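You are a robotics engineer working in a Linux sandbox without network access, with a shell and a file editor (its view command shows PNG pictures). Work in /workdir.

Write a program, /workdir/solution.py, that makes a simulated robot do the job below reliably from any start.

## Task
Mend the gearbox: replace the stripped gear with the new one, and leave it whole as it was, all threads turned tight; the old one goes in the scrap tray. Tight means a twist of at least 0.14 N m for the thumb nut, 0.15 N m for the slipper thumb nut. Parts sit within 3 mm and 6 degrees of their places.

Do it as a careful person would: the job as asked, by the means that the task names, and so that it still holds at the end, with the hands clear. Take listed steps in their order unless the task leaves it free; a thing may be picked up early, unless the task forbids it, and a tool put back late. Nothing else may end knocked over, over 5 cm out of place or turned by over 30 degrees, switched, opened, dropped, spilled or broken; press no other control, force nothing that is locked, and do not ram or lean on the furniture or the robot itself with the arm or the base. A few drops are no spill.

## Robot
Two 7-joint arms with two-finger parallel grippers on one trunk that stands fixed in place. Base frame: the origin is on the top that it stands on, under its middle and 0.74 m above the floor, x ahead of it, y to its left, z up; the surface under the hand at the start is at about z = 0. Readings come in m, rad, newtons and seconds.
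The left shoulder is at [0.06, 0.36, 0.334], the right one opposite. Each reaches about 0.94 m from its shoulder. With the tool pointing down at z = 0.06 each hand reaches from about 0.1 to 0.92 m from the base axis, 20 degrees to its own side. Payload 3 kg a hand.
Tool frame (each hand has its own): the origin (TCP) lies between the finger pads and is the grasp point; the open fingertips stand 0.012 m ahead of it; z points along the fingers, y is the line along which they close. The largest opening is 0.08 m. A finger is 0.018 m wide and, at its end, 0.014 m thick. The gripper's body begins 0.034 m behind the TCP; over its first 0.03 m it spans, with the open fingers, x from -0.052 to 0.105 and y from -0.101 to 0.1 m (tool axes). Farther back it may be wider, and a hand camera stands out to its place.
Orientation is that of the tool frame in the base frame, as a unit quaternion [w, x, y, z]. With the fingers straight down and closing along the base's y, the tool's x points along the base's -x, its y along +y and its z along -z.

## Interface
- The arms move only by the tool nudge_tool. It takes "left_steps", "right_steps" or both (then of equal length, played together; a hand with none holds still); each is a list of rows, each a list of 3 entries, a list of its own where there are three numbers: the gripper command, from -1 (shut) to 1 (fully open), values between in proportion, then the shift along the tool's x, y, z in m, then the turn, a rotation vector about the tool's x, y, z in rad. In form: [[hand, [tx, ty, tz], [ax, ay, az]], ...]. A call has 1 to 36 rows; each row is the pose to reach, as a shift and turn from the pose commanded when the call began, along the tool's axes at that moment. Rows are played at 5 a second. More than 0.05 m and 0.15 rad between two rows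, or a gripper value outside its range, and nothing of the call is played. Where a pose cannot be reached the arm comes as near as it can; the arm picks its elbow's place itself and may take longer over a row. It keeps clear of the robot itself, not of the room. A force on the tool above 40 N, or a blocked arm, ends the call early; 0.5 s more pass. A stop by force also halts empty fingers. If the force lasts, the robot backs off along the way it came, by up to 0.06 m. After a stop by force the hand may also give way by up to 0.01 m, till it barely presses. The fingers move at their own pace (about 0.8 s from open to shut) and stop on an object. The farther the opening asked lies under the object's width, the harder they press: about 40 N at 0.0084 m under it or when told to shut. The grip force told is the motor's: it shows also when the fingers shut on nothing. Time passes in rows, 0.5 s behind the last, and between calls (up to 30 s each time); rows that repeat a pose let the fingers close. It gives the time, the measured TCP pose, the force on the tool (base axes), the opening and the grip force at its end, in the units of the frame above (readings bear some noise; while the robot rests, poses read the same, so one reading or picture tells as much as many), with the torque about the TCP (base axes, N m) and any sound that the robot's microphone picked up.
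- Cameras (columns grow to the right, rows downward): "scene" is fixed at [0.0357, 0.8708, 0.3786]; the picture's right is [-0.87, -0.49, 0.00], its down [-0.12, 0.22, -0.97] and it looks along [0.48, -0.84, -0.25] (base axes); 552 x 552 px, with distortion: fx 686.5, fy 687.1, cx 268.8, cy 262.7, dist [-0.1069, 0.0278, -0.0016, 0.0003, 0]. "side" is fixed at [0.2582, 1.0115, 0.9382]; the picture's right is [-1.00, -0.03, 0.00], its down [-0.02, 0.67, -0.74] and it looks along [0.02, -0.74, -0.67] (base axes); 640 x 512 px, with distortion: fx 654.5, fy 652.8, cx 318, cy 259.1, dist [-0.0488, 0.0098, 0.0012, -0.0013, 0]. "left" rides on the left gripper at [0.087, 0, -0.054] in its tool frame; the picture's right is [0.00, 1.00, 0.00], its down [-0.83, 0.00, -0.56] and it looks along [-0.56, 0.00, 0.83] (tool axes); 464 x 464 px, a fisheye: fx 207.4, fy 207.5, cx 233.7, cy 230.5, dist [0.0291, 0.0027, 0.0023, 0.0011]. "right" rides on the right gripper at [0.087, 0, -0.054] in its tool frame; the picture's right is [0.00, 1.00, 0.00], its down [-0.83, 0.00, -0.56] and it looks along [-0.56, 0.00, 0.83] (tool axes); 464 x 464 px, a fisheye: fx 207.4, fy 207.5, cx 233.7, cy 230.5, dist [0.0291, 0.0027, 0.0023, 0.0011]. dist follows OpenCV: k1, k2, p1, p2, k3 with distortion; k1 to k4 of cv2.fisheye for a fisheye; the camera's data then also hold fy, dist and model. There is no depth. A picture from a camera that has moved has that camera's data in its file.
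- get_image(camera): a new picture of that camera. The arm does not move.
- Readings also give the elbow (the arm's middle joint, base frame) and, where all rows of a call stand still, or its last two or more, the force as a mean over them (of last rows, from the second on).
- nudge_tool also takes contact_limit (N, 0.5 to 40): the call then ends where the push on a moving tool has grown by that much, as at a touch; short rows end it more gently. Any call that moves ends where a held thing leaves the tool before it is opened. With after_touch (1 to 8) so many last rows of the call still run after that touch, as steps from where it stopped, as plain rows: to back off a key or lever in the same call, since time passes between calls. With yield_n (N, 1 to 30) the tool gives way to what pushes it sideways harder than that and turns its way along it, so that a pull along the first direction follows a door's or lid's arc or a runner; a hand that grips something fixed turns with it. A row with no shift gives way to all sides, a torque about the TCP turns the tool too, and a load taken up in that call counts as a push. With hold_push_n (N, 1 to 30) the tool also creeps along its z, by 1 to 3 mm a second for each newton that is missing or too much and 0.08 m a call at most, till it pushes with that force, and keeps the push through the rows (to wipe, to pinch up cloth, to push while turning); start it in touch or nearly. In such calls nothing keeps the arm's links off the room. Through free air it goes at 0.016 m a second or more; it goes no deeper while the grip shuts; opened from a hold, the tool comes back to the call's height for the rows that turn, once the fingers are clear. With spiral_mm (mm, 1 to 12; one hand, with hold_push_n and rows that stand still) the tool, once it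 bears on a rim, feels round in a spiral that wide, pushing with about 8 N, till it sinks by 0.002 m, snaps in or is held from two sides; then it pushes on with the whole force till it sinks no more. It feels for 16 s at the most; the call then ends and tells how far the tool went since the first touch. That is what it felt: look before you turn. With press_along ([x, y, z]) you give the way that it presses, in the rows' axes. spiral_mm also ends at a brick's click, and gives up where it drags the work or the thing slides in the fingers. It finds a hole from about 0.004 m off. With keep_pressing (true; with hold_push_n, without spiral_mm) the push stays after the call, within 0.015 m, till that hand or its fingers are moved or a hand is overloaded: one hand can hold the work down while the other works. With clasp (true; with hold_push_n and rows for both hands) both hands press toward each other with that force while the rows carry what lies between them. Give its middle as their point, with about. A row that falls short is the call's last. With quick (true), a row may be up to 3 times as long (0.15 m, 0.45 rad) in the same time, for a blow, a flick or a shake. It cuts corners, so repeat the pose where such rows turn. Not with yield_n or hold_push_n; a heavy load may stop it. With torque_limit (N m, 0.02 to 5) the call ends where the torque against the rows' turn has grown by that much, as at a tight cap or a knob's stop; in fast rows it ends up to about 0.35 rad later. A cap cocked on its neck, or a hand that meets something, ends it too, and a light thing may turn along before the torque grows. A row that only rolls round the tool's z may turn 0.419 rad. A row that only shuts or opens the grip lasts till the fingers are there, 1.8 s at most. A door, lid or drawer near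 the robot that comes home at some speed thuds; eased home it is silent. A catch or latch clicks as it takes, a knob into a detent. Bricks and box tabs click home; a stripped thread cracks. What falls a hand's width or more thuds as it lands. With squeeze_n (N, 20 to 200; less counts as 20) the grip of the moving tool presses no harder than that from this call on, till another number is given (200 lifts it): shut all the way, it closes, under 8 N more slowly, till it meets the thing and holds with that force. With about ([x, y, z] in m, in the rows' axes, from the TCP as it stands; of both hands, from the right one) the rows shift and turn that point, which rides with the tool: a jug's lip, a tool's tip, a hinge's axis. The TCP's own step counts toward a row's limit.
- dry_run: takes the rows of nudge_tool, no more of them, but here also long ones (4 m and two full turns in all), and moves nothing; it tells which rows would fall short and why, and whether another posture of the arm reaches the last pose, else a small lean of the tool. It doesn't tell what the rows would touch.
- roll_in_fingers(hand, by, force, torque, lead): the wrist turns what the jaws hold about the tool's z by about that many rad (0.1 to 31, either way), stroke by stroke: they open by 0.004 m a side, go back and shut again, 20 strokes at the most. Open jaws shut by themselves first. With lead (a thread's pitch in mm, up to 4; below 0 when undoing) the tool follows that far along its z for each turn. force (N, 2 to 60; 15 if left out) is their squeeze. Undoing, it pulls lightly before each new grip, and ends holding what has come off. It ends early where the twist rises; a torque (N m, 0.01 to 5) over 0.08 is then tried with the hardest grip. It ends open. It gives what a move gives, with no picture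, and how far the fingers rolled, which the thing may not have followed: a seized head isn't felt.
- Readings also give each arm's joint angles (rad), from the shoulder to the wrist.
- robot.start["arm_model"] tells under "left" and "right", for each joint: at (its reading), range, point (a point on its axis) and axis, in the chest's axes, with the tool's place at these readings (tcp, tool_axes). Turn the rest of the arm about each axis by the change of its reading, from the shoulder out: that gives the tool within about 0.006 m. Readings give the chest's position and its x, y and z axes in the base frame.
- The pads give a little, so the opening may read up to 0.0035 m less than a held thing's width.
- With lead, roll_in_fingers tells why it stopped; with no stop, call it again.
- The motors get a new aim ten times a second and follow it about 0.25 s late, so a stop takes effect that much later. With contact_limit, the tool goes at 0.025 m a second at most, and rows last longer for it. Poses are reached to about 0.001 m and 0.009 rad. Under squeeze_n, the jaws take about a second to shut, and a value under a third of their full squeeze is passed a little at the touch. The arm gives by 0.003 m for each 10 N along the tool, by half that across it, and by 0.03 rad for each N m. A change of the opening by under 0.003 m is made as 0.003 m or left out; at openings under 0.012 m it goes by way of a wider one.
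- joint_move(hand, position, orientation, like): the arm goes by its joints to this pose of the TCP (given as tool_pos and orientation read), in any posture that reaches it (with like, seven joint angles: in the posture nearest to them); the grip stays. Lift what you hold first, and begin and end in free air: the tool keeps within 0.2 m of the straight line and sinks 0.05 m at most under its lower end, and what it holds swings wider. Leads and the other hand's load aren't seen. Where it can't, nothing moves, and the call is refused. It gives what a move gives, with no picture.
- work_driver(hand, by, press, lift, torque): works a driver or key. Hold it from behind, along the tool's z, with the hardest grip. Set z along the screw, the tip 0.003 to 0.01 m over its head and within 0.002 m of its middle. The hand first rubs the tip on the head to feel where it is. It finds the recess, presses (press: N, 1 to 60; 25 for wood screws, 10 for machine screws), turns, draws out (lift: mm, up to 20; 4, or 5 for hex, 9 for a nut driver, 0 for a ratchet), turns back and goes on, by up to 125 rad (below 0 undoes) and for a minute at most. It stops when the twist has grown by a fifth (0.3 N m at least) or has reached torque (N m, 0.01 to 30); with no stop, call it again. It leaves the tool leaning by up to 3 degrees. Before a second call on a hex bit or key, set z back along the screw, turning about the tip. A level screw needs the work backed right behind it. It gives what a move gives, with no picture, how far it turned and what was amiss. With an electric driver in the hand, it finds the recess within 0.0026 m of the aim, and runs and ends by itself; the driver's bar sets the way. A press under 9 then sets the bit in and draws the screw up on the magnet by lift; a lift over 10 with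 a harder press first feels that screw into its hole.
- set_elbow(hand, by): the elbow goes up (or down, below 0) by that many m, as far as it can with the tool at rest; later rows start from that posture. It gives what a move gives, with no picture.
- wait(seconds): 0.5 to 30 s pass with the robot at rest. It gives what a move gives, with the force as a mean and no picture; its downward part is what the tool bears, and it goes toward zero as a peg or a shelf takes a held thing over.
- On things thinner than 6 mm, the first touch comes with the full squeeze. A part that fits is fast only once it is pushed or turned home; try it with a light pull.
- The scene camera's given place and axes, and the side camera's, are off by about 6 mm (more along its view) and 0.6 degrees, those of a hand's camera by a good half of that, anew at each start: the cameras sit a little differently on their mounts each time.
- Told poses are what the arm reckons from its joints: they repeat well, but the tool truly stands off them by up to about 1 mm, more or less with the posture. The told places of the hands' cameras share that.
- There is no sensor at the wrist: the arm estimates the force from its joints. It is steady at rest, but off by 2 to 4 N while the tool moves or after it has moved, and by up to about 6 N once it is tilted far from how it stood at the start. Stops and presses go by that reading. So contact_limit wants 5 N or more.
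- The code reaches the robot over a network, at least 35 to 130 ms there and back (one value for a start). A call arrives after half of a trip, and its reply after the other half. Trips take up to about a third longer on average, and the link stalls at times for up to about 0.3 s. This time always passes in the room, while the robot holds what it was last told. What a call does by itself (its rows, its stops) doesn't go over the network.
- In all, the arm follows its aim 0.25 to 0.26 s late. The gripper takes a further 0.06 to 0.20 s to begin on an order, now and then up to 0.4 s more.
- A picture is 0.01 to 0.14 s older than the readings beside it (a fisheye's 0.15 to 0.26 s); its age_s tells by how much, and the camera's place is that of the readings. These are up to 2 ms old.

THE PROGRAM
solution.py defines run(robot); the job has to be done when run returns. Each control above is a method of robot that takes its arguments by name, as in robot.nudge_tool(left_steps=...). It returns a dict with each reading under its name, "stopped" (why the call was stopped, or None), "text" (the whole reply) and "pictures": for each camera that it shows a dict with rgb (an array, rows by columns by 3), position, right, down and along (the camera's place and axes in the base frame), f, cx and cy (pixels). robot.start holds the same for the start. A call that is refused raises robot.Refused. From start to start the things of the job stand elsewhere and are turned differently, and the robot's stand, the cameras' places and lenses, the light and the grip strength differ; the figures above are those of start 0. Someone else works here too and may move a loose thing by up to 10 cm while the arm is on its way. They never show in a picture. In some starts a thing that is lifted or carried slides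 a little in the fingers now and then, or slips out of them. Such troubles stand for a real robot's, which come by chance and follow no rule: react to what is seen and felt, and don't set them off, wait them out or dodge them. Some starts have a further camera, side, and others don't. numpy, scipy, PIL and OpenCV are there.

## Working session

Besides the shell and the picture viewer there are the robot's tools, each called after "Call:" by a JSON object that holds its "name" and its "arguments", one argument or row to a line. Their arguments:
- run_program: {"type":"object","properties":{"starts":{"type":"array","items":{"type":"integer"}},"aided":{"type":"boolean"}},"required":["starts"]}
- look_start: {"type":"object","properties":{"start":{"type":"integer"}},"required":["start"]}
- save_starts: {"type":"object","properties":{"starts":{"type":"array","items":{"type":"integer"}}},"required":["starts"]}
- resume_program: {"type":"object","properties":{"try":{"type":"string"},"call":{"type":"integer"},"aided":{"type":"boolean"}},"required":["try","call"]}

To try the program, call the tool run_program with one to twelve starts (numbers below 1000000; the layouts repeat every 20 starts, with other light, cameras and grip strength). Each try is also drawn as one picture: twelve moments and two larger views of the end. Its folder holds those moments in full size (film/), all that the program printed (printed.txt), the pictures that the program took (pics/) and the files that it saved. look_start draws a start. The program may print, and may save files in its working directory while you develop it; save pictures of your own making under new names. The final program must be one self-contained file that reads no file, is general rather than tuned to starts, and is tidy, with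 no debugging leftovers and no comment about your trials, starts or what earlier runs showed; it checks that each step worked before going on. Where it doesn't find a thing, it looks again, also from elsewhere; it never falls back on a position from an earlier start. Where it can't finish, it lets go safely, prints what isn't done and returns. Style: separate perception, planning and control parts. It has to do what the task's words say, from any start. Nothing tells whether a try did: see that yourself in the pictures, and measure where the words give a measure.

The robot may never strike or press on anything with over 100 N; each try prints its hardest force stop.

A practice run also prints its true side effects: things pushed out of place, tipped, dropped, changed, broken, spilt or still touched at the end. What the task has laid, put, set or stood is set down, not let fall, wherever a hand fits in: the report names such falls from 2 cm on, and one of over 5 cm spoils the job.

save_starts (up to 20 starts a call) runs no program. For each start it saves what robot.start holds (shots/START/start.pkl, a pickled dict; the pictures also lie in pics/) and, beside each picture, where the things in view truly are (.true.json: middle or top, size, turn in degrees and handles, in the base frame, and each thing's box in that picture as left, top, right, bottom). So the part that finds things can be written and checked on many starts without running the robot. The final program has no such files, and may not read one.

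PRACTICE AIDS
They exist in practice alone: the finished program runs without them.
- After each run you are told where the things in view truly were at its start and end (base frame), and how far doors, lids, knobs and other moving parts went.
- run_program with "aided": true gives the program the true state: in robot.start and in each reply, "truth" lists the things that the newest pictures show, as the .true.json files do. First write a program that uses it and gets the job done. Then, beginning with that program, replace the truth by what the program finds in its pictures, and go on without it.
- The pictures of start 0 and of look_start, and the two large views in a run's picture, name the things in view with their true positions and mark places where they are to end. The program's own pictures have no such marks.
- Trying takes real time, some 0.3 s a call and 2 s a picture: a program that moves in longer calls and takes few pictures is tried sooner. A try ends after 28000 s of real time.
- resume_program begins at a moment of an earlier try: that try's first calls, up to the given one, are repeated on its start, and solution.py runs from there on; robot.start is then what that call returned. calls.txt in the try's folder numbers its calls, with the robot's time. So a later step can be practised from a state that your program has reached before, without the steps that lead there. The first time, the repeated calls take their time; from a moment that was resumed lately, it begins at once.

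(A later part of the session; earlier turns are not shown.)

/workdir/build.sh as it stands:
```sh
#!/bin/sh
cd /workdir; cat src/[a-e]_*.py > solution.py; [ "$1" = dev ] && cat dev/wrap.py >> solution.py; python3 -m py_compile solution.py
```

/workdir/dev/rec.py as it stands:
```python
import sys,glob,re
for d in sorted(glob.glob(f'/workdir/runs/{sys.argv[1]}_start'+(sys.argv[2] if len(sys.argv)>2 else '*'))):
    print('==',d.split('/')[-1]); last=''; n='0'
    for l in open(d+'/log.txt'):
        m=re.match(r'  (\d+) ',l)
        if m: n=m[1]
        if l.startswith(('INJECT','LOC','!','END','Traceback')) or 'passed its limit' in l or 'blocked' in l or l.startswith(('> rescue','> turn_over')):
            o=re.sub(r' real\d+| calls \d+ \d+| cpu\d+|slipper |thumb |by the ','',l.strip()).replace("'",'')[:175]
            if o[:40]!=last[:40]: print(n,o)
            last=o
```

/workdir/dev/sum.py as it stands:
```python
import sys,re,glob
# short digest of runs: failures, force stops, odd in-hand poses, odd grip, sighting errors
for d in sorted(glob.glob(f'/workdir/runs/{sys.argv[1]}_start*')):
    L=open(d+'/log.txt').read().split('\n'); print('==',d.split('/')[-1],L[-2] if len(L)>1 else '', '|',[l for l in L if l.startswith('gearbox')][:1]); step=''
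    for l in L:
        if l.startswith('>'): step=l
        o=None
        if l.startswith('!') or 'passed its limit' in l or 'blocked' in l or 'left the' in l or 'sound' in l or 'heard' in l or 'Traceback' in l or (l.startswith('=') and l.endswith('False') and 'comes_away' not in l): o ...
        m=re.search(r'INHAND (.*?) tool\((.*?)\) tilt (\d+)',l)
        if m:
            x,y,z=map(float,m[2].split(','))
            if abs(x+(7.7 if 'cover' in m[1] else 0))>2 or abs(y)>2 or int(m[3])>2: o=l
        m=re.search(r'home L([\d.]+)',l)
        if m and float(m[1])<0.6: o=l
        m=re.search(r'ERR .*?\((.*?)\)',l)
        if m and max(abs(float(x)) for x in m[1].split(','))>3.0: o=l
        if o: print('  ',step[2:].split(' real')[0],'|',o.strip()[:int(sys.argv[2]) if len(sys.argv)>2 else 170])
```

```bash
cd /workdir; cp -r src keep/src_032; ./build.sh; cp solution.py keep/solution_032.py; python3 dev/rec.py 032 | cut -c1-170; python3 dev/sum.py 032 | cut -c1-200 | grep -v "^==" | head -40; grep -c " JM" runs/032*/log.txt | tr '\n' ' '
```

```text
== 032_start100
480 END t925
== 032_start101
497 END t948
== 032_start103
482 END t925
== 032_start105
517 END t970
== 032_start107
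502 END t980
== 032_start111
248 !  pick_up gear cover Slipped the fingers do not hold the part
266 LOC gear cover at (159.2,130.8) -> ((220.3,195.1,12.0), 2) truth {((0.221, 0.194, 0.011), 0)}
282 LOC gear cover at (220.7,195.1) -> ((220.6,194.8,11.7), 1) truth {((0.221, 0.194, 0.011), 0)}
282 > rescue gear cover t504
314 LOC gear cover at (140.0,130.0) -> ((139.8,129.7,11.5), 1) truth {((0.141, 0.129, 0.011), 0)}
585 END t1127
== 032_start117
445 !  pick_up spring Slipped the fingers do not hold the part
463 LOC spring at (219.7,99.8) -> ((304.9,64.9,7.7), 6) truth {((0.304, 0.065, 0.007), 0)}
479 LOC spring at (305.6,64.9) -> ((303.9,64.5,7.1), 1) truth {((0.304, 0.065, 0.007), 0)}
550 END t999
== 032_start119
514 END t956
   fit slipper spring t820 | home L0.57 A1.00 S1.00
   fit slipper spring t799 | home L0.59 A1.00 S1.00
   fit slipper spring t850 | home L0.59 A1.00 S1.00
   survey  t0 | sight (423.2,213.3,0.0) y-0.0 L0.93 A1.00 T1.00 S1.00 ERR new gear (-0.8,3.3,-0.5) tilt 0 yaw 83.0
   pick_up gear cover t439 | !  pick_up gear cover Slipped the fingers do not hold the part
   pick_up slipper spring t816 | !  pick_up slipper spring Slipped the fingers do not hold the part
   fit slipper spring t873 | home L0.59 A1.00 S1.00
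   fit slipper spring t834 | home L0.59 A1.00 S1.00
runs/032_start100/log.txt:1 runs/032_start101/log.txt:1 runs/032_start103/log.txt:1 runs/032_start105/log.txt:2 runs/032_start107/log.txt:1 runs/032_start111/log.txt:2 runs/032_start117/log.txt:1 runs/032_start119/log.txt:2 
```

```bash
cd /workdir && ls && wc -l src/*.py solution.py && cat build.sh && diff -q solution.py keep/solution_032.py
```

```text
__pycache__
build.sh
dev
keep
lay.py
m_scene.png
m_side.png
mont.py
pics
runs
shots
solution.py
src
start0
t1.png
t2.png
   246 src/a_model.py
   531 src/b_percept.py
   226 src/c_plan.py
   240 src/d_control.py
   444 src/e_job.py
  1687 solution.py
  3374 total
#!/bin/sh
cd /workdir; cat src/[a-e]_*.py > solution.py; [ "$1" = dev ] && cat dev/wrap.py >> solution.py; python3 -m py_compile solution.py
```

```bash
cd /workdir && cat src/a_model.py
```

```text
"""Mend the gearbox: strip it down, swap the idler gear, scrap the old one and build it up again.

The right arm does the work and looks through its own hand camera; the left arm stands aside.
The file has five parts: the model of the things, perception, planning, control and the job.
Lengths are in metres and angles in radians.
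"""
from contextlib import suppress
from dataclasses import dataclass, field, replace
from functools import partial
from itertools import chain, groupby, product
from operator import itemgetter

import cv2
import numpy as np
from scipy import ndimage, optimize
from scipy.spatial.transform import Rotation

TURN = 2 * np.pi
UP = np.array([0.0, 0.0, 1.0])
WORK_AREA = ((0.0, 0.68), (-0.32, 0.56))        # x and y ranges of the table that is mapped
ROBOT_FRONT = 0.19                              # the x up to which the robot's own parts stand on it


class Failure(Exception):
    """A step that could not be done."""


def spin(yaw):
    return Rotation.from_euler("z", yaw).as_matrix()


def wrap(angle, period=TURN):
    return (angle + period / 2) % period - period / 2


# ======================================================================================
# Model of the things
# ======================================================================================

@dataclass(frozen=True)
class Prism:
    """An upright cylinder, drawn out over a rectangle (x0, y0, x1, y1), with its paints."""
    low: float
    high: float
    radius: float
    face: str
    wall: str = None
    core: tuple = (0.0, 0.0, 0.0, 0.0)

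    def level_distance(self, points):
        return np.linalg.norm(points[..., :2] - np.clip(points[..., :2], self.core[:2], self.core[2:]), axis=-1) - self.radius


def disc(z, radius, paint, y=0.0):
    """A round mark on a level face."""
    return Prism(z, z, radius, paint, core=(0.0, y, 0.0, y))


def bore(height, radius, paint="hole"):
    """A hole as it shows on the top and on the bottom."""
    return disc(height + 2e-5, radius, paint), disc(-2e-5, radius, paint)


@dataclass(frozen=True)
class Kind:
    """What a thing looks like and how it is held. Its origin is the middle of its foot."""
    prisms: tuple
    width: float            # across the grip
    height: float
    grip_height: float = 0.015      # of the TCP over the foot
    grip_y: float = 0.0
    tilt: float = 0.0       # lean of the hand that keeps its body off the slipper shaft
    play: float = 0.008     # room on each side between the thing and the open fingers
    squeeze: float = 20.0   # N; light things are carried in a light grip
    period: float = 0.0     # least turn after which it looks the same; 0 for round things
    two_sided: bool = False     # whether it serves as well upside down

    @property
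    def waist(self):
        """The height of the middle of its widest part."""
        widest = max(self.prisms, key=lambda p: p.radius)
        return (widest.low + widest.high) / 2

    @property
    def rims(self):
        """Points on its edges."""
        return np.array([(p.radius * np.cos(a), y + p.radius * np.sin(a), z) for p in self.prisms if p.high > p.low
                         for y in np.unique(np.linspace(p.core[1], p.core[3], 7)) for z in (p.low, p.high)
                         for a in np.arange(12) * TURN / 12])

    @property
    def reach(self):
        return max(np.hypot(max(-p.core[0], p.core[2]), max(-p.core[1], p.core[3])) + p.radius
                   for p in self.prisms)


def paints_of(prisms):
    return {paint for p in prisms for paint in (p.face, p.wall) if paint}


def gear_kind(paint, wall, two_sided):
    prisms = (Prism(0, 0.014, 0.0127, paint, wall), Prism(0.014, 0.017, 0.006, paint), *bore(0.017, 0.0028))
    return Kind(prisms, 0.027, 0.017, grip_height=0.0195, tilt=np.radians(15), play=0.0065, two_sided=two_sided)


STUD_Y, SHAFT_Y, IDLER_Y, DIFFERENTIAL_Y = 0.075, -0.034, -0.011, 0.029
SHAFT_TOP = 0.098

SLIPPER_NUT = Kind((Prism(0, 0.014, 0.012, "red"), *bore(0.014, 0.003)), 0.024, 0.014, two_sided=True)
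THUMB_NUT = Kind((Prism(0, 0.014, 0.010, "blue"), *bore(0.014, 0.0025)), 0.020, 0.014, two_sided=True)
SPRING = Kind((Prism(0, 0.014, 0.007, "green"), *bore(0.014, 0.0042, "any")),
              0.014, 0.014, two_sided=True)
PRESSURE_PLATE = Kind((Prism(0, 0.005, 0.018, "orange"), Prism(0.005, 0.010, 0.010, "orange"),
                       *bore(0.010, 0.003)), 0.036, 0.010, grip_height=0.014)
SPUR_GEAR = Kind((Prism(0, 0.008, 0.0267, "grey", "shade"), *bore(0.008, 0.003)),
                 0.055, 0.008, grip_height=0.0145, two_sided=True)
INNER_PLATE = Kind((Prism(0, 0.005, 0.008, "grey", "any"), Prism(0.005, 0.010, 0.020, "grey", "any"),
                    disc(0.01001, 0.0188, "brown"), disc(0.010015, 0.0108, "grey"), *bore(0.010, 0.003)),
                   0.040, 0.010, grip_height=0.017, tilt=np.radians(15))
OLD_GEAR = gear_kind("brown", "brown", two_sided=True)
NEW_GEAR = gear_kind("white", "shade", two_sided=False)
COVER = Kind((Prism(0, 0.022, 0.011, "black", core=(0, -STUD_Y, 0, STUD_Y)),
              Prism(0, 0.022, 0.0206, "black", core=(0, SHAFT_Y, 0, DIFFERENTIAL_Y)),
              Prism(0, 0.022, 0.033, "black", core=(0, DIFFERENTIAL_Y, 0, DIFFERENTIAL_Y)),
              disc(0.02201, 0.008, "grey", SHAFT_Y), disc(0.02202, 0.004, "any", SHAFT_Y),
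              disc(0.02201, 0.011, "grey", DIFFERENTIAL_Y), disc(0.02202, 0.0065, "any", DIFFERENTIAL_Y)),
             0.0413, 0.022, grip_height=0.0195, grip_y=-0.008, tilt=np.radians(15), play=0.0075, squeeze=45.0, period=TURN)
TRAY = Kind((Prism(0, 0.022, 0.006, "red", core=(-0.034, -0.044, 0.034, 0.044)),), 0.08, 0.022, period=np.pi)
TRAY_FLOOR = 0.004
TRAY_SHELL = (replace(TRAY.prisms[0], high=TRAY_FLOOR),
              *(Prism(0, TRAY.height, 0.003, "red", core=core) for x, y in ((0.038, 0.048), (-0.038, -0.048))
                for core in ((x, -0.048, x, 0.048), (-0.038, y, 0.038, y))))

# What stays fixed to the table when the parts are off: holder, housing, differential, shaft and studs.
# Its y axis runs from stud to stud.
HOUSING = (Prism(0, 0.008, 0.002, "shade", core=(-0.048, -0.098, 0.048, 0.098)),
           *(replace(p, low=0.008, high=0.026) for p in COVER.prisms[:3]),
           *(Prism(0.026, top, radius, "shade", core=(0, y, 0, y)) for y, radius, top in (
               (DIFFERENTIAL_Y, 0.026, 0.041), (DIFFERENTIAL_Y, 0.006, 0.056), (SHAFT_Y, 0.011, 0.041),
               (SHAFT_Y, 0.003, SHAFT_TOP), (STUD_Y, 0.003, 0.055), (-STUD_Y, 0.003, 0.055))))

# The room that the whole gearbox takes up.
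ENVELOPE = (HOUSING[0],
            *(Prism(0.008, 0.048, p.radius + 0.002, "any", core=p.core) for p in COVER.prisms[:3]),
            Prism(0.048, 0.066, 0.028, "any", core=(0, SHAFT_Y, 0, SHAFT_Y)),
            Prism(0.066, 0.104, 0.013, "any", core=(0, SHAFT_Y, 0, SHAFT_Y)),
            Prism(0.048, 0.062, 0.011, "any", core=(0, -STUD_Y, 0, STUD_Y)))


def finger_prisms(opening):
    """The two fingers in the tool frame."""
    return [Prism(low, high, 0.003, "any", core=(-0.008, min(near, far), 0.008, max(near, far)))
            for side in (-1, 1) for low, high, inner, outer in ((-0.012, 0.014, 0.001, 0.018), (-0.036, -0.004, 0.008, 0.03))
            for near, far in [(side * (opening / 2 + inner), side * (opening / 2 + outer))]]


def hand_points(opening):
    """Points on the outside of the hand, its camera and the wrist, in the tool frame."""
    fingers = [(x, side * (opening / 2 + out), z) for x in (-0.009, 0.009) for side in (-1, 1)
               for out, z in ((0.0, 0.012), (0.014, 0.012), (0.018, -0.008), (0.026, -0.024))]
    body = [(x, y, z) for x in (-0.023, 0.0, 0.023) for y in np.linspace(-0.1, 0.1, 11) for z in (-0.034, -0.09)]
    box = [(-0.052, y, z) for y in (-0.025, 0.0, 0.025) for z in (-0.045, -0.08)]
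    camera = [(x, y, -0.04) for x in (0.07, 0.088, 0.105) for y in (-0.02, 0.0, 0.02)]
    wrist = [(0.06 * np.cos(a), 0.06 * np.sin(a), -0.16) for a in np.arange(8) * TURN / 8]
    return np.array(fingers + body + box + camera + wrist)


def pointing_down(yaw, tilt=0.0):
    """The tool's axes. At yaw 0 the fingers close along y; a tilt raises the camera's side."""
    return spin(yaw) @ np.diag([-1.0, 1.0, -1.0]) @ Rotation.from_euler("y", tilt).as_matrix()


@dataclass
class Pose:
    position: np.ndarray
    rotation: np.ndarray = field(default_factory=lambda: np.eye(3))

    @classmethod
    def flat(cls, x, y, z=0.0, yaw=0.0):
        return cls(np.array([x, y, z], float), spin(yaw))

    @property
    def yaw(self):
        return np.arctan2(-self.rotation[0, 1], self.rotation[1, 1])

    def at(self, x=0.0, y=0.0, z=0.0):
        return Pose(self.position + self.rotation @ [x, y, z], self.rotation)

    @property
    def lean(self):
        return np.arccos(np.clip(self.rotation[2, 2], -1, 1))

    def turned(self, turn, height):
        """Turned by a rotation vector about the point at this height on its axis."""
        return Pose(self.at(z=height).position, Rotation.from_rotvec(turn).as_matrix() @ self.rotation).at(z=-height)

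    def local(self, points):
        return (points - self.position) @ self.rotation

    def seen_from(self, frame):
        return Pose(frame.local(self.position), frame.rotation.T @ self.rotation)

    def carried_by(self, frame):
        return Pose(frame.at(*self.position).position, frame.rotation @ self.rotation)


def free_space(points, things):
    """The distance from points to the table and to the nearest of these things, taken as solid below their tops."""
    return np.min([points[:, 2], *(np.maximum(p.level_distance(local), local[:, 2] - p.high)
                                   for pose, prisms in things for local in [pose.local(points)] for p in prisms)], axis=0)


@dataclass
class Part:
    """A part of the gearbox, its place there, and where it is now."""
    name: str
    kind: Kind
    station: float          # along the gearbox
    seat: float             # height of its foot when it is home
    entry: float            # height of its foot where it first meets its post
    pitch: float = 0.0      # of its thread, if it is a nut
    swing: tuple = ()       # yaws, from the gearbox's, between which the hand turns it
    home: bool = True
    place: Pose = None      # where it was last seen or put while it is off the gearbox


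def gearbox_parts():
    """The parts over the idler, in the order in which they come off."""
    wide, narrow = np.radians([0, 250]), np.radians([38, 142])
    return [Part("slipper thumb nut", SLIPPER_NUT, SHAFT_Y, 0.090, SHAFT_TOP, 0.001, wide),
            Part("slipper spring", SPRING, SHAFT_Y, 0.076, SHAFT_TOP),
            Part("pressure plate", PRESSURE_PLATE, SHAFT_Y, 0.066, SHAFT_TOP),
            Part("spur gear", SPUR_GEAR, SHAFT_Y, 0.058, SHAFT_TOP),
            Part("inner slipper plate", INNER_PLATE, SHAFT_Y, 0.048, SHAFT_TOP),
            Part("thumb nut by the differential", THUMB_NUT, STUD_Y, 0.048, 0.055, 0.0008, wide),
            Part("thumb nut by the slipper", THUMB_NUT, -STUD_Y, 0.048, 0.055, 0.0008, narrow),
            Part("gear cover", COVER, 0.0, 0.026, 0.084)]


def gearbox_prisms(parts):
    """The shape of the gearbox with those of the parts that are home."""
    return [*HOUSING, *(replace(p, low=p.low + part.seat, high=p.high + part.seat,
                                core=tuple(np.add(p.core, [0, part.station] * 2)))
                        for part in parts if part.home for p in part.kind.prisms if p.high > p.low)]
```

```bash
cd /workdir && cat src/b_percept.py
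```

```text
# ======================================================================================
# Perception
# ======================================================================================

# Paints as ranges of log(red / green), log(blue / green) and log(brightness / the table's).
PAINTS = {
    "red": ((0.42, 3.0), (-0.52, 0.25), (-3.0, 1.0)),
    "blue": ((-0.6, 0.2), (0.24, 3.0), (-3.0, 1.0)),
    "green": ((-2.0, -0.03), (-0.9, -0.14), (-3.0, -0.1)),
    "orange": ((0.08, 0.62), (-2.5, -0.55), (-2.0, 1.0)),
    "brown": ((0.235, 0.48), (-0.42, -0.15), (-2.4, 0.3)),
    "white": ((-0.06, 0.07), (-0.14, 0.06), (-0.25, 1.5)),
    "grey": ((-0.08, 0.07), (-0.13, 0.10), (-0.6, 1.5)),
    "shade": ((-0.08, 0.14), (-0.22, 0.10), (-2.6, 0.8)),
    "black": ((-0.10, 0.09), (-0.15, 0.12), (-3.0, 0.35)),
    "mat": ((-0.45, -0.1), (-0.25, 0.05), (-0.7, 0.8)),
    "hole": ((-1.0, 1.0), (-1.0, 1.0), (-4.0, -0.7)),
}
PAINT_BLUR = np.array([0.05, 0.08, 0.25])
BODY_ROW = 340          # the gripper's body shows below this row
FIELD_RADIUS = 228      # of the fisheye's picture circle


def log_colour(rgb):
    """Two chroma values and the brightness of each pixel."""
    level = np.log(rgb + 6.0)
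    brightness = np.log(rgb.mean(axis=-1) + 6.0)
    return np.stack([level[..., 0] - level[..., 1], level[..., 2] - level[..., 1], brightness], axis=-1)


class Camera:
    """The hand camera: its white balance, the table's colour, and how it really sits on its mount."""

    def __init__(self, picture):
        rgb = picture["rgb"].astype(np.float32)
        body = np.median(rgb[405:440, 150:310].reshape(-1, 3), axis=0)      # the gripper is grey
        self.gain = (body.mean() / body).astype(np.float32)
        colours = log_colour(cv2.GaussianBlur(rgb, (0, 0), 1.5) * self.gain)[60:270, 100:360].reshape(-1, 3)
        tinted = colours[colours[:, 0] - colours[:, 1] > 0.2]
        self.table = np.median(tinted if len(tinted) else colours, axis=0)[:2]
        self.mount = np.zeros(6)        # shift and turn, in the camera's axes


class View:
    """One fisheye picture with its geometry and its paints."""

    def __init__(self, picture, camera, tool, opening):
        self.camera, self.tool = camera, tool
        self.told_position = np.array(picture["position"], float)
        self.told_axes = np.array([picture["right"], picture["down"], picture["along"]], float)
        self.focal = np.array([picture["f"], picture["fy"]])
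        self.centre = np.array([picture["cx"], picture["cy"]])
        self.lens = np.array(picture["dist"], float)
        self.rgb = cv2.GaussianBlur(picture["rgb"].astype(np.float32), (0, 0), 0.8) * camera.gain
        self.colour = log_colour(self.rgb)
        rows, columns = np.indices(self.colour.shape[:2])
        self.in_field = np.hypot(columns - self.centre[0], rows - self.centre[1]) < FIELD_RADIUS
        self.blind = ~self.in_field | (rows > BODY_ROW) | self.silhouette(tool, finger_prisms(opening), grow=3)
        self.colour[..., 2] -= self._table_light()
        self.matches = {}

    def _table_light(self):
        """The brightness that the table has, or would have, at each pixel."""
        wood = (np.linalg.norm(self.colour[..., :2] - self.camera.table, axis=-1) < 0.1) & self.in_field
        level = cv2.GaussianBlur(self.colour[..., 2], (0, 0), 1.0)
        wood = ndimage.binary_erosion(wood, iterations=2)
        usual = np.median(level[wood] if wood.sum() > 500 else level[self.in_field])
        light = cv2.morphologyEx(np.where(wood, level, 0), cv2.MORPH_CLOSE, np.ones((45, 45), np.uint8))
        known = (light > 0).astype(np.float32)
        return (cv2.GaussianBlur(light, (0, 0), 8) + 0.02 * usual) / (cv2.GaussianBlur(known, (0, 0), 8) + 0.02)

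    @property
    def position(self):
        return self.told_position + self.camera.mount[:3] @ self.told_axes

    @property
    def axes(self):
        return Rotation.from_rotvec(self.camera.mount[3:]).as_matrix() @ self.told_axes

    def project(self, points):
        local = (points - self.position) @ self.axes.T
        across = np.maximum(np.linalg.norm(local[..., :2], axis=-1), 1e-9)
        angle = np.minimum(np.arctan2(across, local[..., 2]), 1.6)
        return self.centre + self.focal * local[..., :2] * (self._bend(angle) / across)[..., None]

    def rays(self, pixels):
        flat = (pixels - self.centre) / self.focal
        bent = np.maximum(np.linalg.norm(flat, axis=-1), 1e-9)
        angle = bent
        for _ in range(5):
            angle = angle * bent / self._bend(angle)
        local = np.concatenate([flat * (np.sin(angle) / bent)[..., None], np.cos(angle)[..., None]], axis=-1)
        return local @ self.axes

    def _bend(self, angle):
        return angle * (1 + sum(k * angle ** (2 * i + 2) for i, k in enumerate(self.lens)))

    def match(self, paint):
        """How well each pixel shows this paint, from 0 to 1."""
        if paint not in self.matches:
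            if paint == "table":
                u, v = self.camera.table
                ranges = np.array([(u - 0.045, u + 0.06), (v - 0.11, v + 0.07), (-0.3, 0.5)])
            else:
                ranges = np.array(PAINTS[paint])
            outside = (self.colour - np.clip(self.colour, ranges[:, 0], ranges[:, 1])) / PAINT_BLUR
            self.matches[paint] = np.exp(-2 * (outside ** 2).sum(axis=-1)).astype(np.float32)
        return self.matches[paint]

    def widened(self, paint):
        return cv2.dilate(self.match(paint), cv2.getStructuringElement(cv2.MORPH_CROSS, (3, 3)))

    def sample(self, image, points):
        """The image's values where these points (rows by columns by 3) show."""
        pixels = self.project(points).astype(np.float32)
        return cv2.remap(image.astype(np.float32), pixels[..., 0], pixels[..., 1], cv2.INTER_LINEAR)

    def patch(self, pose, prisms, margin):
        """Rows and columns of the pixels round a thing."""
        corners = [pose.at(x, y, z).position for p in prisms for z in (p.low, p.high)
                   for x in (p.core[0] - p.radius - margin, p.core[2] + p.radius + margin)
                   for y in np.linspace(p.core[1] - p.radius - margin, p.core[3] + p.radius + margin, 4)]
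        hull = cv2.convexHull(self.project(np.array(corners)).round().astype(np.int32))
        inside = cv2.fillConvexPoly(np.zeros(self.in_field.shape, np.uint8), hull, 1)
        return np.nonzero(inside.astype(bool) & self.in_field)

    def silhouette(self, pose, prisms, grow=0):
        rows, columns = self.patch(pose, prisms, 0.001)
        mask = np.zeros(self.in_field.shape, bool)
        outline = draw(prisms, pose, self.position, self.rays(np.stack([columns, rows], axis=-1)), 1e-4)[1]
        mask[rows, columns] = outline < 0
        return ndimage.binary_dilation(mask, iterations=grow) if grow else mask

    def explained(self, things, terrain):
        """How well the table, its lasting clutter and these things, each a pose and prisms, account for each pixel."""
        rays = self.rays(np.moveaxis(np.indices(self.in_field.shape)[::-1], 0, -1))
        ground = self.position + rays * self.position[2] / np.maximum(-rays[..., 2:], 0.05)
        clutter = terrain.clutter[terrain.cells(ground)] * np.maximum(self.match("shade"), self.match("grey"))
        return np.max([self.match("table"), clutter, *(
            self.match(paint) * self.silhouette(pose, [p for p in prisms if paint in paints_of([p])], grow=2)
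            for pose, prisms in things for paint in paints_of(p for p in prisms if p.high > p.low) - {"any"})], axis=0)


def draw(prisms, pose, origins, rays, softness):
    """Cast rays at a thing. Gives each surface's share of each ray and the ray's distance to the outline.

    A surface is named by its paint and by whether it is a wall.
    """
    origin, rays = pose.local(origins), rays @ pose.rotation
    eye = origin[..., 2].mean()
    climb = np.where(np.abs(rays[:, 2]) < 1e-6, 1e-6, rays[:, 2])
    level = np.maximum((rays[:, :2] ** 2).sum(axis=-1), 1e-12)
    shares, outline = {}, np.full(len(rays), np.inf)

    def off_core(prism, distance):
        point = origin[..., :2] + distance[:, None] * rays[:, :2]
        return point - np.clip(point, prism.core[:2], prism.core[2:])

    def paint_over(surface, gap):
        cover = np.clip(0.5 - gap / softness, 0, 1)
        for other in shares:
            shares[other] = shares[other] * (1 - cover)
        shares[surface] = shares.get(surface, 0) + cover

    for _, layer in groupby(sorted(prisms, key=lambda p: -abs((p.low + p.high) / 2 - eye)), lambda p: (p.low, p.high)):
        faces = []
        for prism in layer:
            ends = np.sort([(prism.low - origin[..., 2]) / climb, (prism.high - origin[..., 2]) / climb], axis=0)
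            ends = np.clip(ends, 0, 2)
            faces.append((prism.face, np.linalg.norm(off_core(prism, ends[0]), axis=-1) - prism.radius))
            if prism.high > prism.low:
                distance = ends[0]
                for _ in range(3 if any(prism.core) else 1):
                    slope = (off_core(prism, distance) * rays[:, :2]).sum(axis=-1)
                    distance = np.clip(distance - slope / level, *ends)
                gap = np.linalg.norm(off_core(prism, distance), axis=-1) - prism.radius
                paint_over((prism.wall or prism.face, True), gap)
                outline = np.minimum(outline, gap)
        for paint, gap in faces:
            paint_over((paint, False), gap)
    return shares, outline


@dataclass
class Sighting:
    pose: Pose
    likeness: float     # how well the thing's own pixels show its paints
    apart: float        # how much of the rim round it shows another paint than its own
    on_table: float     # how much of that rim shows the table or other known things
    seen: float         # the share of it that is not hidden
    news: float         # the share of it that known things do not account for

    @property
    def score(self):
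        return self.likeness * self.apart


def settle(fits, pose_of, steps):
    """The pose_of(values) that suits the paints in all fits best, searched from zero with these first steps."""
    simplex = np.vstack([np.zeros(len(steps)), np.eye(len(steps))])
    best = optimize.minimize(lambda x: -sum(fit.gain(pose_of(x * steps)) for fit in fits), simplex[0], method="Nelder-Mead",
                             options={"initial_simplex": simplex, "xatol": 0.05, "fatol": 1.0, "maxfev": 50 * len(steps)})
    return pose_of(best.x * steps)


def scour(fits, pose_of, bounds):
    """The same, searched all over the range within these bounds."""
    best = optimize.differential_evolution(lambda x: -sum(fit.gain(pose_of(x)) for fit in fits), list(zip(-bounds, bounds)),
                                           x0=0 * bounds, popsize=12, maxiter=20, tol=0.02, polish=False, seed=0)
    return pose_of(best.x)


def polish(misses, pose_of, steps, rounds=8):
    """The pose_of(values), less than a step from zero, with the least misses, and the sum of their squares."""
    best = optimize.least_squares(lambda x: np.concatenate([miss(pose_of(x * steps)) for miss in misses]), 0 * steps,
                                  bounds=(-0.7, 0.7), xtol=0.01, max_nfev=rounds)
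    return pose_of(best.x * steps), best.cost


class Fit:
    """Fits a thing's drawn outline and paints to a picture.

    Among other known things, the blurred edge of a paint counts with it, and a wrong paint weighs less.
    """

    def __init__(self, view, kind, pose, hidden, known=None, samples=5000, margin=0.009):
        rows, columns = view.patch(pose, kind.prisms, margin)
        chosen = np.random.default_rng(0).permutation(len(rows))[:samples]
        self.view, self.kind = view, kind
        self.pixels = rows[chosen], columns[chosen]
        self.rays = view.rays(np.stack(self.pixels[::-1], axis=-1))
        self.visible = (1.0 - hidden[self.pixels]) * max(len(rows) / samples, 1.0)
        self.softness = 2.5 * np.linalg.norm(pose.position - view.position) / view.focal[0]
        match = view.match if known is None else view.widened
        self.match = {paint: match(paint)[self.pixels] for paint in paints_of(kind.prisms) - {"any"}}
        self.own = np.max([self.match[paint] for paint in set(self.match) - {"hole", "shade"}], axis=0)
        table = view.match("table")[self.pixels]
        self.known = table if known is None else known[self.pixels]
        self.match["any"] = np.maximum(self.known - table, 0.5)
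        ground = np.maximum(self.known, 0.5 - 0.3 * self.own)
        self.worth = {paint: self.visible * np.maximum(match - ground, -1.0 if known is None else -0.3)
                      for paint, match in self.match.items()}

    def drawn(self, pose):
        return draw(self.kind.prisms, pose, self.view.position, self.rays, self.softness)

    def gain(self, pose):
        """How much better the thing at this pose explains the pixels than its absence does."""
        return sum(share @ self.worth[paint] for (paint, _), share in self.drawn(pose)[0].items())

    def misses(self, poses, hollow=False):
        """A function for how far a pose near these fails to give the picture, with each surface's colour left free.

        If the thing is hollow, its hole has to be a darker shade of its face.
        """
        covered = np.any([self.view.silhouette(pose, self.kind.prisms, grow=3) for pose in poses], axis=0)
        nearest = ndimage.distance_transform_edt(covered, return_distances=False, return_indices=True)
        behind = self.view.rgb[tuple(nearest[:, self.pixels[0], self.pixels[1]])]
        weight = (self.visible * covered[self.pixels])[:, None]

        def misses(pose):
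            shares = self.drawn(pose)[0]
            wanted = weight * (self.view.rgb[self.pixels] - (1 - sum(shares.values()))[:, None] * behind)
            if hollow:
                shares[self.kind.prisms[0].face, False] += 0.3 * shares.pop((self.kind.prisms[-1].face, False))
            shares = weight * np.stack(list(shares.values()), axis=-1)
            colours = np.linalg.solve(shares.T @ shares + 1e-3 * np.eye(shares.shape[1]), shares.T @ wanted)
            return (wanted - shares @ colours).ravel()
        return misses

    def judge(self, pose):
        shares, outline = self.drawn(pose)
        telling = [(paint, share * self.visible) for (paint, _), share in shares.items() if paint not in ("any", "shade")]
        likeness = sum(share @ self.match[paint] for paint, share in telling) / (sum(s.sum() for _, s in telling) + 1e-6)
        rim = self.visible * (outline > self.softness) * (outline < self.softness + 0.004)
        rim = rim / (rim.sum() + 1e-6)
        ends = self.view.project(np.array([pose.at(y=y).position for y in (-self.kind.reach, self.kind.reach)]))
        in_field = np.linalg.norm(ends - self.view.centre, axis=-1).max() < FIELD_RADIUS
        inside = (self.visible > 0) & (outline < 0)
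        seen = in_field * inside.sum() / max((outline < 0).sum(), 1)
        news = inside @ (1 - self.known) / max(inside.sum(), 1)
        return Sighting(pose, likeness, 1 - rim @ np.minimum(self.own, 1 - self.known), rim @ self.known, seen, news)


def sight(view, kind, guess, hidden):
    """Look for a thing that rests on a level face within a few millimetres of the guess."""
    def shifted(start):
        return lambda x: Pose(start.position + [x[0], x[1], 0], spin(x[2:].sum()) @ start.rotation)

    steps = np.array([0.003, 0.003, 0.05] if kind.period else [0.003, 0.003])
    pose = guess
    for _ in range(2):
        fit, start = Fit(view, kind, pose, hidden), pose
        pose = settle([fit], shifted(start), steps)
        if np.linalg.norm(pose.position - start.position) < 0.003:
            break
    sighting = fit.judge(pose)
    if sighting.score > 0.6:
        sighting.pose = polish([fit.misses([pose])], shifted(pose), steps)[0]
    return sighting


def ground_grid(x_range, y_range, cell):
    """The middles of a grid's cells on the table, indexed by x and then by y."""
    x, y = np.meshgrid(np.arange(*x_range, cell), np.arange(*y_range, cell), indexing="ij")
    return np.stack([x, y, np.zeros_like(x)], axis=-1)


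def likely_places(views, usable, kind, levels=(0.0,), attitude=np.eye(3), area=WORK_AREA, count=4, least=0.22):
    """The poses, with the foot at one of these levels, at which a thing's plan matches the pictures best.

    For each view, usable holds the weight of each pixel's paint and the mask of those that show the scene.
    """
    cell = 0.002
    half = int(kind.reach / cell) + 5
    plan = ground_grid(*[(-half * cell, (half + 0.5) * cell)] * 2, cell) + UP
    turns = [spin(yaw) @ attitude for yaw in (np.arange(0, kind.period, np.radians(12)) if kind.period else [0.0])]
    names = {p.face for p in kind.prisms} - {"any"}
    templates = []
    for turn in turns:
        shares, outline = draw(kind.prisms, Pose(np.zeros(3), turn), plan.reshape(-1, 3), np.tile(-UP, (plan.size // 3, 1)), cell)
        rim = (outline > 0.002) & (outline < 0.008)
        templates.append({"own": -0.8 * rim / rim.sum(), **{name: shares[name, False] / (outline < 0).sum() for name in names}})
    scores = []
    for z in levels:
        grid = ground_grid(*area, cell) + (z + 0.7 * kind.height) * UP
        sight_lines = np.maximum(sum(view.sample(mask, grid) for view, (_, mask) in zip(views, usable)), min(len(views), 2))
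        paint = {name: sum(view.sample(view.match(name) * weight * mask, grid) for view, (weight, mask) in zip(views, usable))
                 / sight_lines for name in names}
        paint["own"] = np.max([paint[name] for name in names - {"hole"}], axis=0)
        scores += [sum(cv2.filter2D(paint[name], -1, weights.reshape(plan.shape[:2]).astype(np.float32))
                       for name, weights in template.items()) for template in templates]
    best = np.max(scores, axis=0)
    peaks = np.argwhere((best == ndimage.maximum_filter(best, 9)) & (best > least))
    places = []
    for peak in sorted(map(tuple, peaks), key=lambda p: -best[p])[:count]:
        level, turn = divmod(np.argmax([score[peak] for score in scores]), len(turns))
        middle = np.array([*grid[peak][:2], levels[level] + kind.height / 2])
        places.append(Pose(middle, turns[turn]).at(z=-kind.height / 2))
    return places


def search(view, kind, hidden, z=0.0):
    """All likely sightings of a thing in a picture, the best first."""
    found = [sight(view, kind, guess, hidden) for guess in likely_places([view], [(1.0, ~hidden)], kind, [z])]
    return sorted(found, key=lambda s: -s.score)


def fit_freely(views, known, kind, guess, cover):
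    """Fit a thing in any attitude near the guess to several pictures. cover(view, z) masks what hides that height."""
    middle = kind.waist
    hidden = [view.blind | cover(view, guess.at(z=middle).position[2] + 0.006) for view in views]

    def fits(pose, samples, margin=0.009):
        return [Fit(view, kind, pose, *masks, samples, margin) for view, *masks in zip(views, hidden, known)]

    def moves(pose, shift, turn):
        def moved(x):
            return Pose(pose.position + x[:3], pose.rotation).turned(pose.rotation[:, :len(x) - 3] @ x[3:], middle)
        return moved, np.array([shift] * 3 + ([turn / 4, turn, turn / 4] if kind.period else [turn, turn]))

    def flipped(pose):
        return pose.turned(np.pi * pose.rotation[:, 1], middle)

    if kind.period:
        pose = settle(fits(guess, 800), *moves(guess, 0.004, 0.3))
    else:
        pose = scour(fits(guess, 900, 0.018), *moves(guess, 0.018, 1.75))
    pose = settle(fits(pose, 1500), *moves(pose, 0.002, 0.15))
    marks = np.array([(s.likeness, s.apart, s.on_table, s.seen, s.news) for s in (fit.judge(pose) for fit in fits(pose, 3000))])
    sighting = Sighting(pose, *marks[:, 3] ** 2 @ marks / max(marks[:, 3] @ marks[:, 3], 1.5))
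    if sighting.score > 0.6:
        upright = Pose(pose.at(z=middle).position, spin(pose.yaw)).at(z=-middle)
        on_side = [upright.turned(np.pi / 2 * spin(k * np.pi / 8)[0], middle) for k in range(8 * (kind.width < 2 * kind.height))]
        misses = [fit.misses([pose, upright, flipped(upright), *on_side], hollow=True) for fit in fits(pose, 4000)]
        rivals = [pose, upright, *sorted(on_side, key=lambda p: sum(miss(p) @ miss(p) for miss in misses))[:1]]
        rivals += [] if kind.two_sided else [flipped(rival) for rival in rivals]
        polished = [polish(misses, *moves(rival, 0.009, 0.5), rounds=15) for rival in rivals]
        sighting.pose = min(polished, key=lambda p: p[1])[0]
    if kind.two_sided and sighting.pose.lean > np.pi / 2:
        sighting.pose = flipped(sighting.pose)
    return sighting


def locate(views, kind, things, terrain, area, guesses=()):
    """The pose of a thing that may lie in any way, or None. The first of the known things is the gearbox."""
    known = [view.explained(things, terrain) for view in views]
    gearbox, shape = things[0]

    def cover(view, z):
        above = [replace(p, low=max(p.low, min(z, p.high - 1e-4))) for p in shape if p.high > min(z, 0.09)]
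        return view.silhouette(gearbox, above)

    usable = [(1 - explained, ~view.blind) for view, explained in zip(views, known)]
    levels = (0.0, 0.009, 0.02, 0.034, 0.048, 0.062, 0.08)
    for attitude in (np.eye(3), np.diag([-1.0, 1.0, -1.0]))[:1 if kind.two_sided else 2]:
        guesses = [*guesses, *likely_places(views, usable, kind, levels, attitude, area, 3, 0.06)]
    for guess in guesses:
        seen = fit_freely(views, known, kind, guess, cover)
        gap = free_space(seen.pose.position + kind.rims @ seen.pose.rotation.T, things).min()
        if seen.score > 0.62 and seen.apart > 0.85 and seen.seen > 0.6 and seen.news > 0.18 and gap < 0.007:
            sunk = -free_space(seen.pose.position + kind.rims @ seen.pose.rotation.T, [(gearbox, shape[:1])]).min()
            return Pose(seen.pose.position + np.clip(sunk, 0.0, 0.008) * UP, seen.pose.rotation)
    return None


def nut_poses(gearbox):
    """The three nuts of the whole gearbox, each with its kind."""
    return [(SLIPPER_NUT, gearbox.at(y=SHAFT_Y, z=0.090)), (THUMB_NUT, gearbox.at(y=STUD_Y, z=0.048)),
            (THUMB_NUT, gearbox.at(y=-STUD_Y, z=0.048))]


def find_gearbox(views):
    """The gearbox's rough pose from its red nut and two blue ones, or None."""
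    guesses = []
    for view in views:
        blue = likely_places([view], [(1.0, ~view.blind)], THUMB_NUT, [0.048], count=8)
        guesses += [Pose.flat(*(a.position + b.position)[:2] / 2, 0, np.arctan2(*(b.position - a.position)[:2] * [-1, 1]))
                    for a in blue for b in blue
                    if abs(np.linalg.norm(a.position - b.position) - 2 * STUD_Y) < 0.015]

    def support(gearbox):
        """The least, over the nuts, of how well their paint shows where they would be."""
        spots = ground_grid(*[(-0.006, 0.007)] * 2, 0.003) + 0.012 * UP
        return min(np.mean([view.sample(view.match(kind.prisms[0].face), pose.position + spots).mean() for view in views])
                   for kind, pose in nut_poses(gearbox))

    best = max(guesses, key=support, default=None)
    return best if best is not None and support(best) > 0.3 else None


def calibrate(camera, views, gearbox):
    """Find the gearbox's exact pose and the camera's seat on its mount from views all round the nuts."""
    def placed(values):
        camera.mount = values[3:]
        return Pose.flat(*(gearbox.position[:2] + values[:2]), 0, gearbox.yaw + values[2])

    def misses(values):
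        nuts = nut_poses(placed(values))
        pixels = [view.project(nuts[index][1].at(z=0.007).position) - pixel for view, index, pixel in marks]
        return np.concatenate([np.ravel(pixels) / 0.3, values[3:6] / 0.003, values[6:] / 0.005])

    values = np.r_[np.zeros(3), camera.mount]
    for _ in range(2):
        marks = []
        for view in views:
            for index, (kind, pose) in enumerate(nut_poses(placed(values))):
                seen = sight(view, kind, pose, view.blind)
                if seen.likeness > 0.75 and seen.apart > 0.95 and seen.seen > 0.95:
                    marks.append((view, index, view.project(seen.pose.at(z=0.007).position)))
        if len(marks) < 8 or len({index for _, index, _ in marks}) < 3:
            return None
        values = optimize.least_squares(misses, values, loss="soft_l1", x_scale=0.001).x
    return placed(values)


class Terrain:
    """How high things stand on the table: a fixed layer for the big things and a mask of loose, low ones."""
    CELL = 0.004
    LOW = 0.024
    LEVELS = np.array([0.0, 0.008, 0.025, 0.036, 0.05, 0.064, 0.08, 0.105, 0.13, 0.16, 0.2])

    def __init__(self, views, gearbox):
        self.grid = ground_grid(*WORK_AREA, self.CELL)
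        votes = weights = 0
        for view in views:
            steepness = view.position[2] / np.linalg.norm(self.grid - view.position, axis=-1)
            weight = view.sample(~(view.blind | view.silhouette(gearbox, ENVELOPE, grow=2)), self.grid) * steepness ** 8
            votes, weights = votes + weight * view.sample(view.match("table"), self.grid), weights + weight
        self.holder = self.plan(gearbox, ENVELOPE)
        self.loose = (votes <= 0.5 * weights) & (self.holder == 0)
        bulky = ndimage.binary_opening(self.loose & (self.plan(gearbox, ENVELOPE, 0.012) == 0), np.ones((7, 7)))
        hull = self._hull(views, gearbox) * ndimage.binary_dilation(bulky, iterations=2) * self.loose
        self.fixed = np.maximum(self.holder, np.where(hull > 0.04, hull, 0))
        self.clutter = ndimage.binary_dilation(ndimage.binary_opening(bulky, np.ones((12, 12))))

    def _hull(self, views, gearbox):
        """The greatest height over each cell through which no picture shows the table or something flat."""
        through = [((np.max([view.match(p) for p in ("table", "mat", "red")], axis=0) > 0.5)
                    | view.silhouette(gearbox, ENVELOPE[:1])) & ~view.blind for view in views]
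        through = [ndimage.binary_opening(mask, iterations=2) for mask in through]
        hull = np.zeros(self.grid.shape[:2])
        for level, above in zip(self.LEVELS[2:], [*self.LEVELS[3:], 0.3]):
            clear = np.any([view.sample(mask, self.grid + level * UP) > 0.5 for view, mask in zip(views, through)], axis=0)
            hull[~clear] = above - 0.001
        return hull

    def plan(self, pose, prisms, margin=0.0):
        """The heights of a thing over the cells."""
        points = pose.local(self.grid)
        return np.max([(p.level_distance(points) < margin) * p.high for p in prisms], axis=0)

    def cells(self, points):
        index = np.round((points[..., :2] - self.grid[0, 0, :2]) / self.CELL).astype(int)
        return tuple(np.clip(index[..., k], 0, self.grid.shape[k] - 1) for k in range(2))

    def mark(self, kind, pose, there):
        """Note that a known low thing stands here, or has gone."""
        around = self.plan(pose, kind.prisms, 0.009) > 0
        self.fixed[around] = self.holder[around]
        self.loose[self.plan(pose, kind.prisms, 0.001 if there else 0.007) > 0] = there

    def update(self, view, hidden):
        """Take in what a new picture shows of the loose things under the camera."""
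        upward = (view.position - self.grid) / view.position[2]
        usable = (np.linalg.norm(upward[..., :2], axis=-1) < 0.9) & (view.sample(hidden, self.grid) < 0.1)
        usable &= view.sample(view.in_field, self.grid) > 0.9
        table = view.sample(view.match("table"), self.grid) > 0.4
        heights = np.maximum(self.fixed, self.loose * self.LOW)
        behind = np.any([heights[self.cells(self.grid + z * upward)] > z for z in np.arange(0, 0.11, 0.006)], axis=0)
        self.loose = (self.loose | (usable & ~behind)) & ~(usable & table)

    def clearance(self, without=None, kept=None):
        """A function that gives the level distance from points to what stands higher than they do."""
        loose = self.loose if without is None else self.loose & (without == 0)
        return self._distance_to(np.maximum(self.fixed, (loose if kept is None else loose | kept) * self.LOW))

    def surroundings(self):
        """The same for the big things other than the gearbox and the robot, which keeps clear of itself."""
        return self._distance_to(self.fixed * (self.holder == 0) * (self.grid[..., 0] > ROBOT_FRONT))

    def _distance_to(self, heights):
        fields = np.array([ndimage.distance_transform_edt(heights <= level) - ndimage.distance_transform_edt(heights > level)
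                           for level in self.LEVELS]) * self.CELL - self.CELL / 2

        def distance(points):
            level = np.clip(np.searchsorted(self.LEVELS, points[..., 2] - 0.003) - 1, 0, None)
            return fields[(level, *self.cells(points))]
        return distance
```

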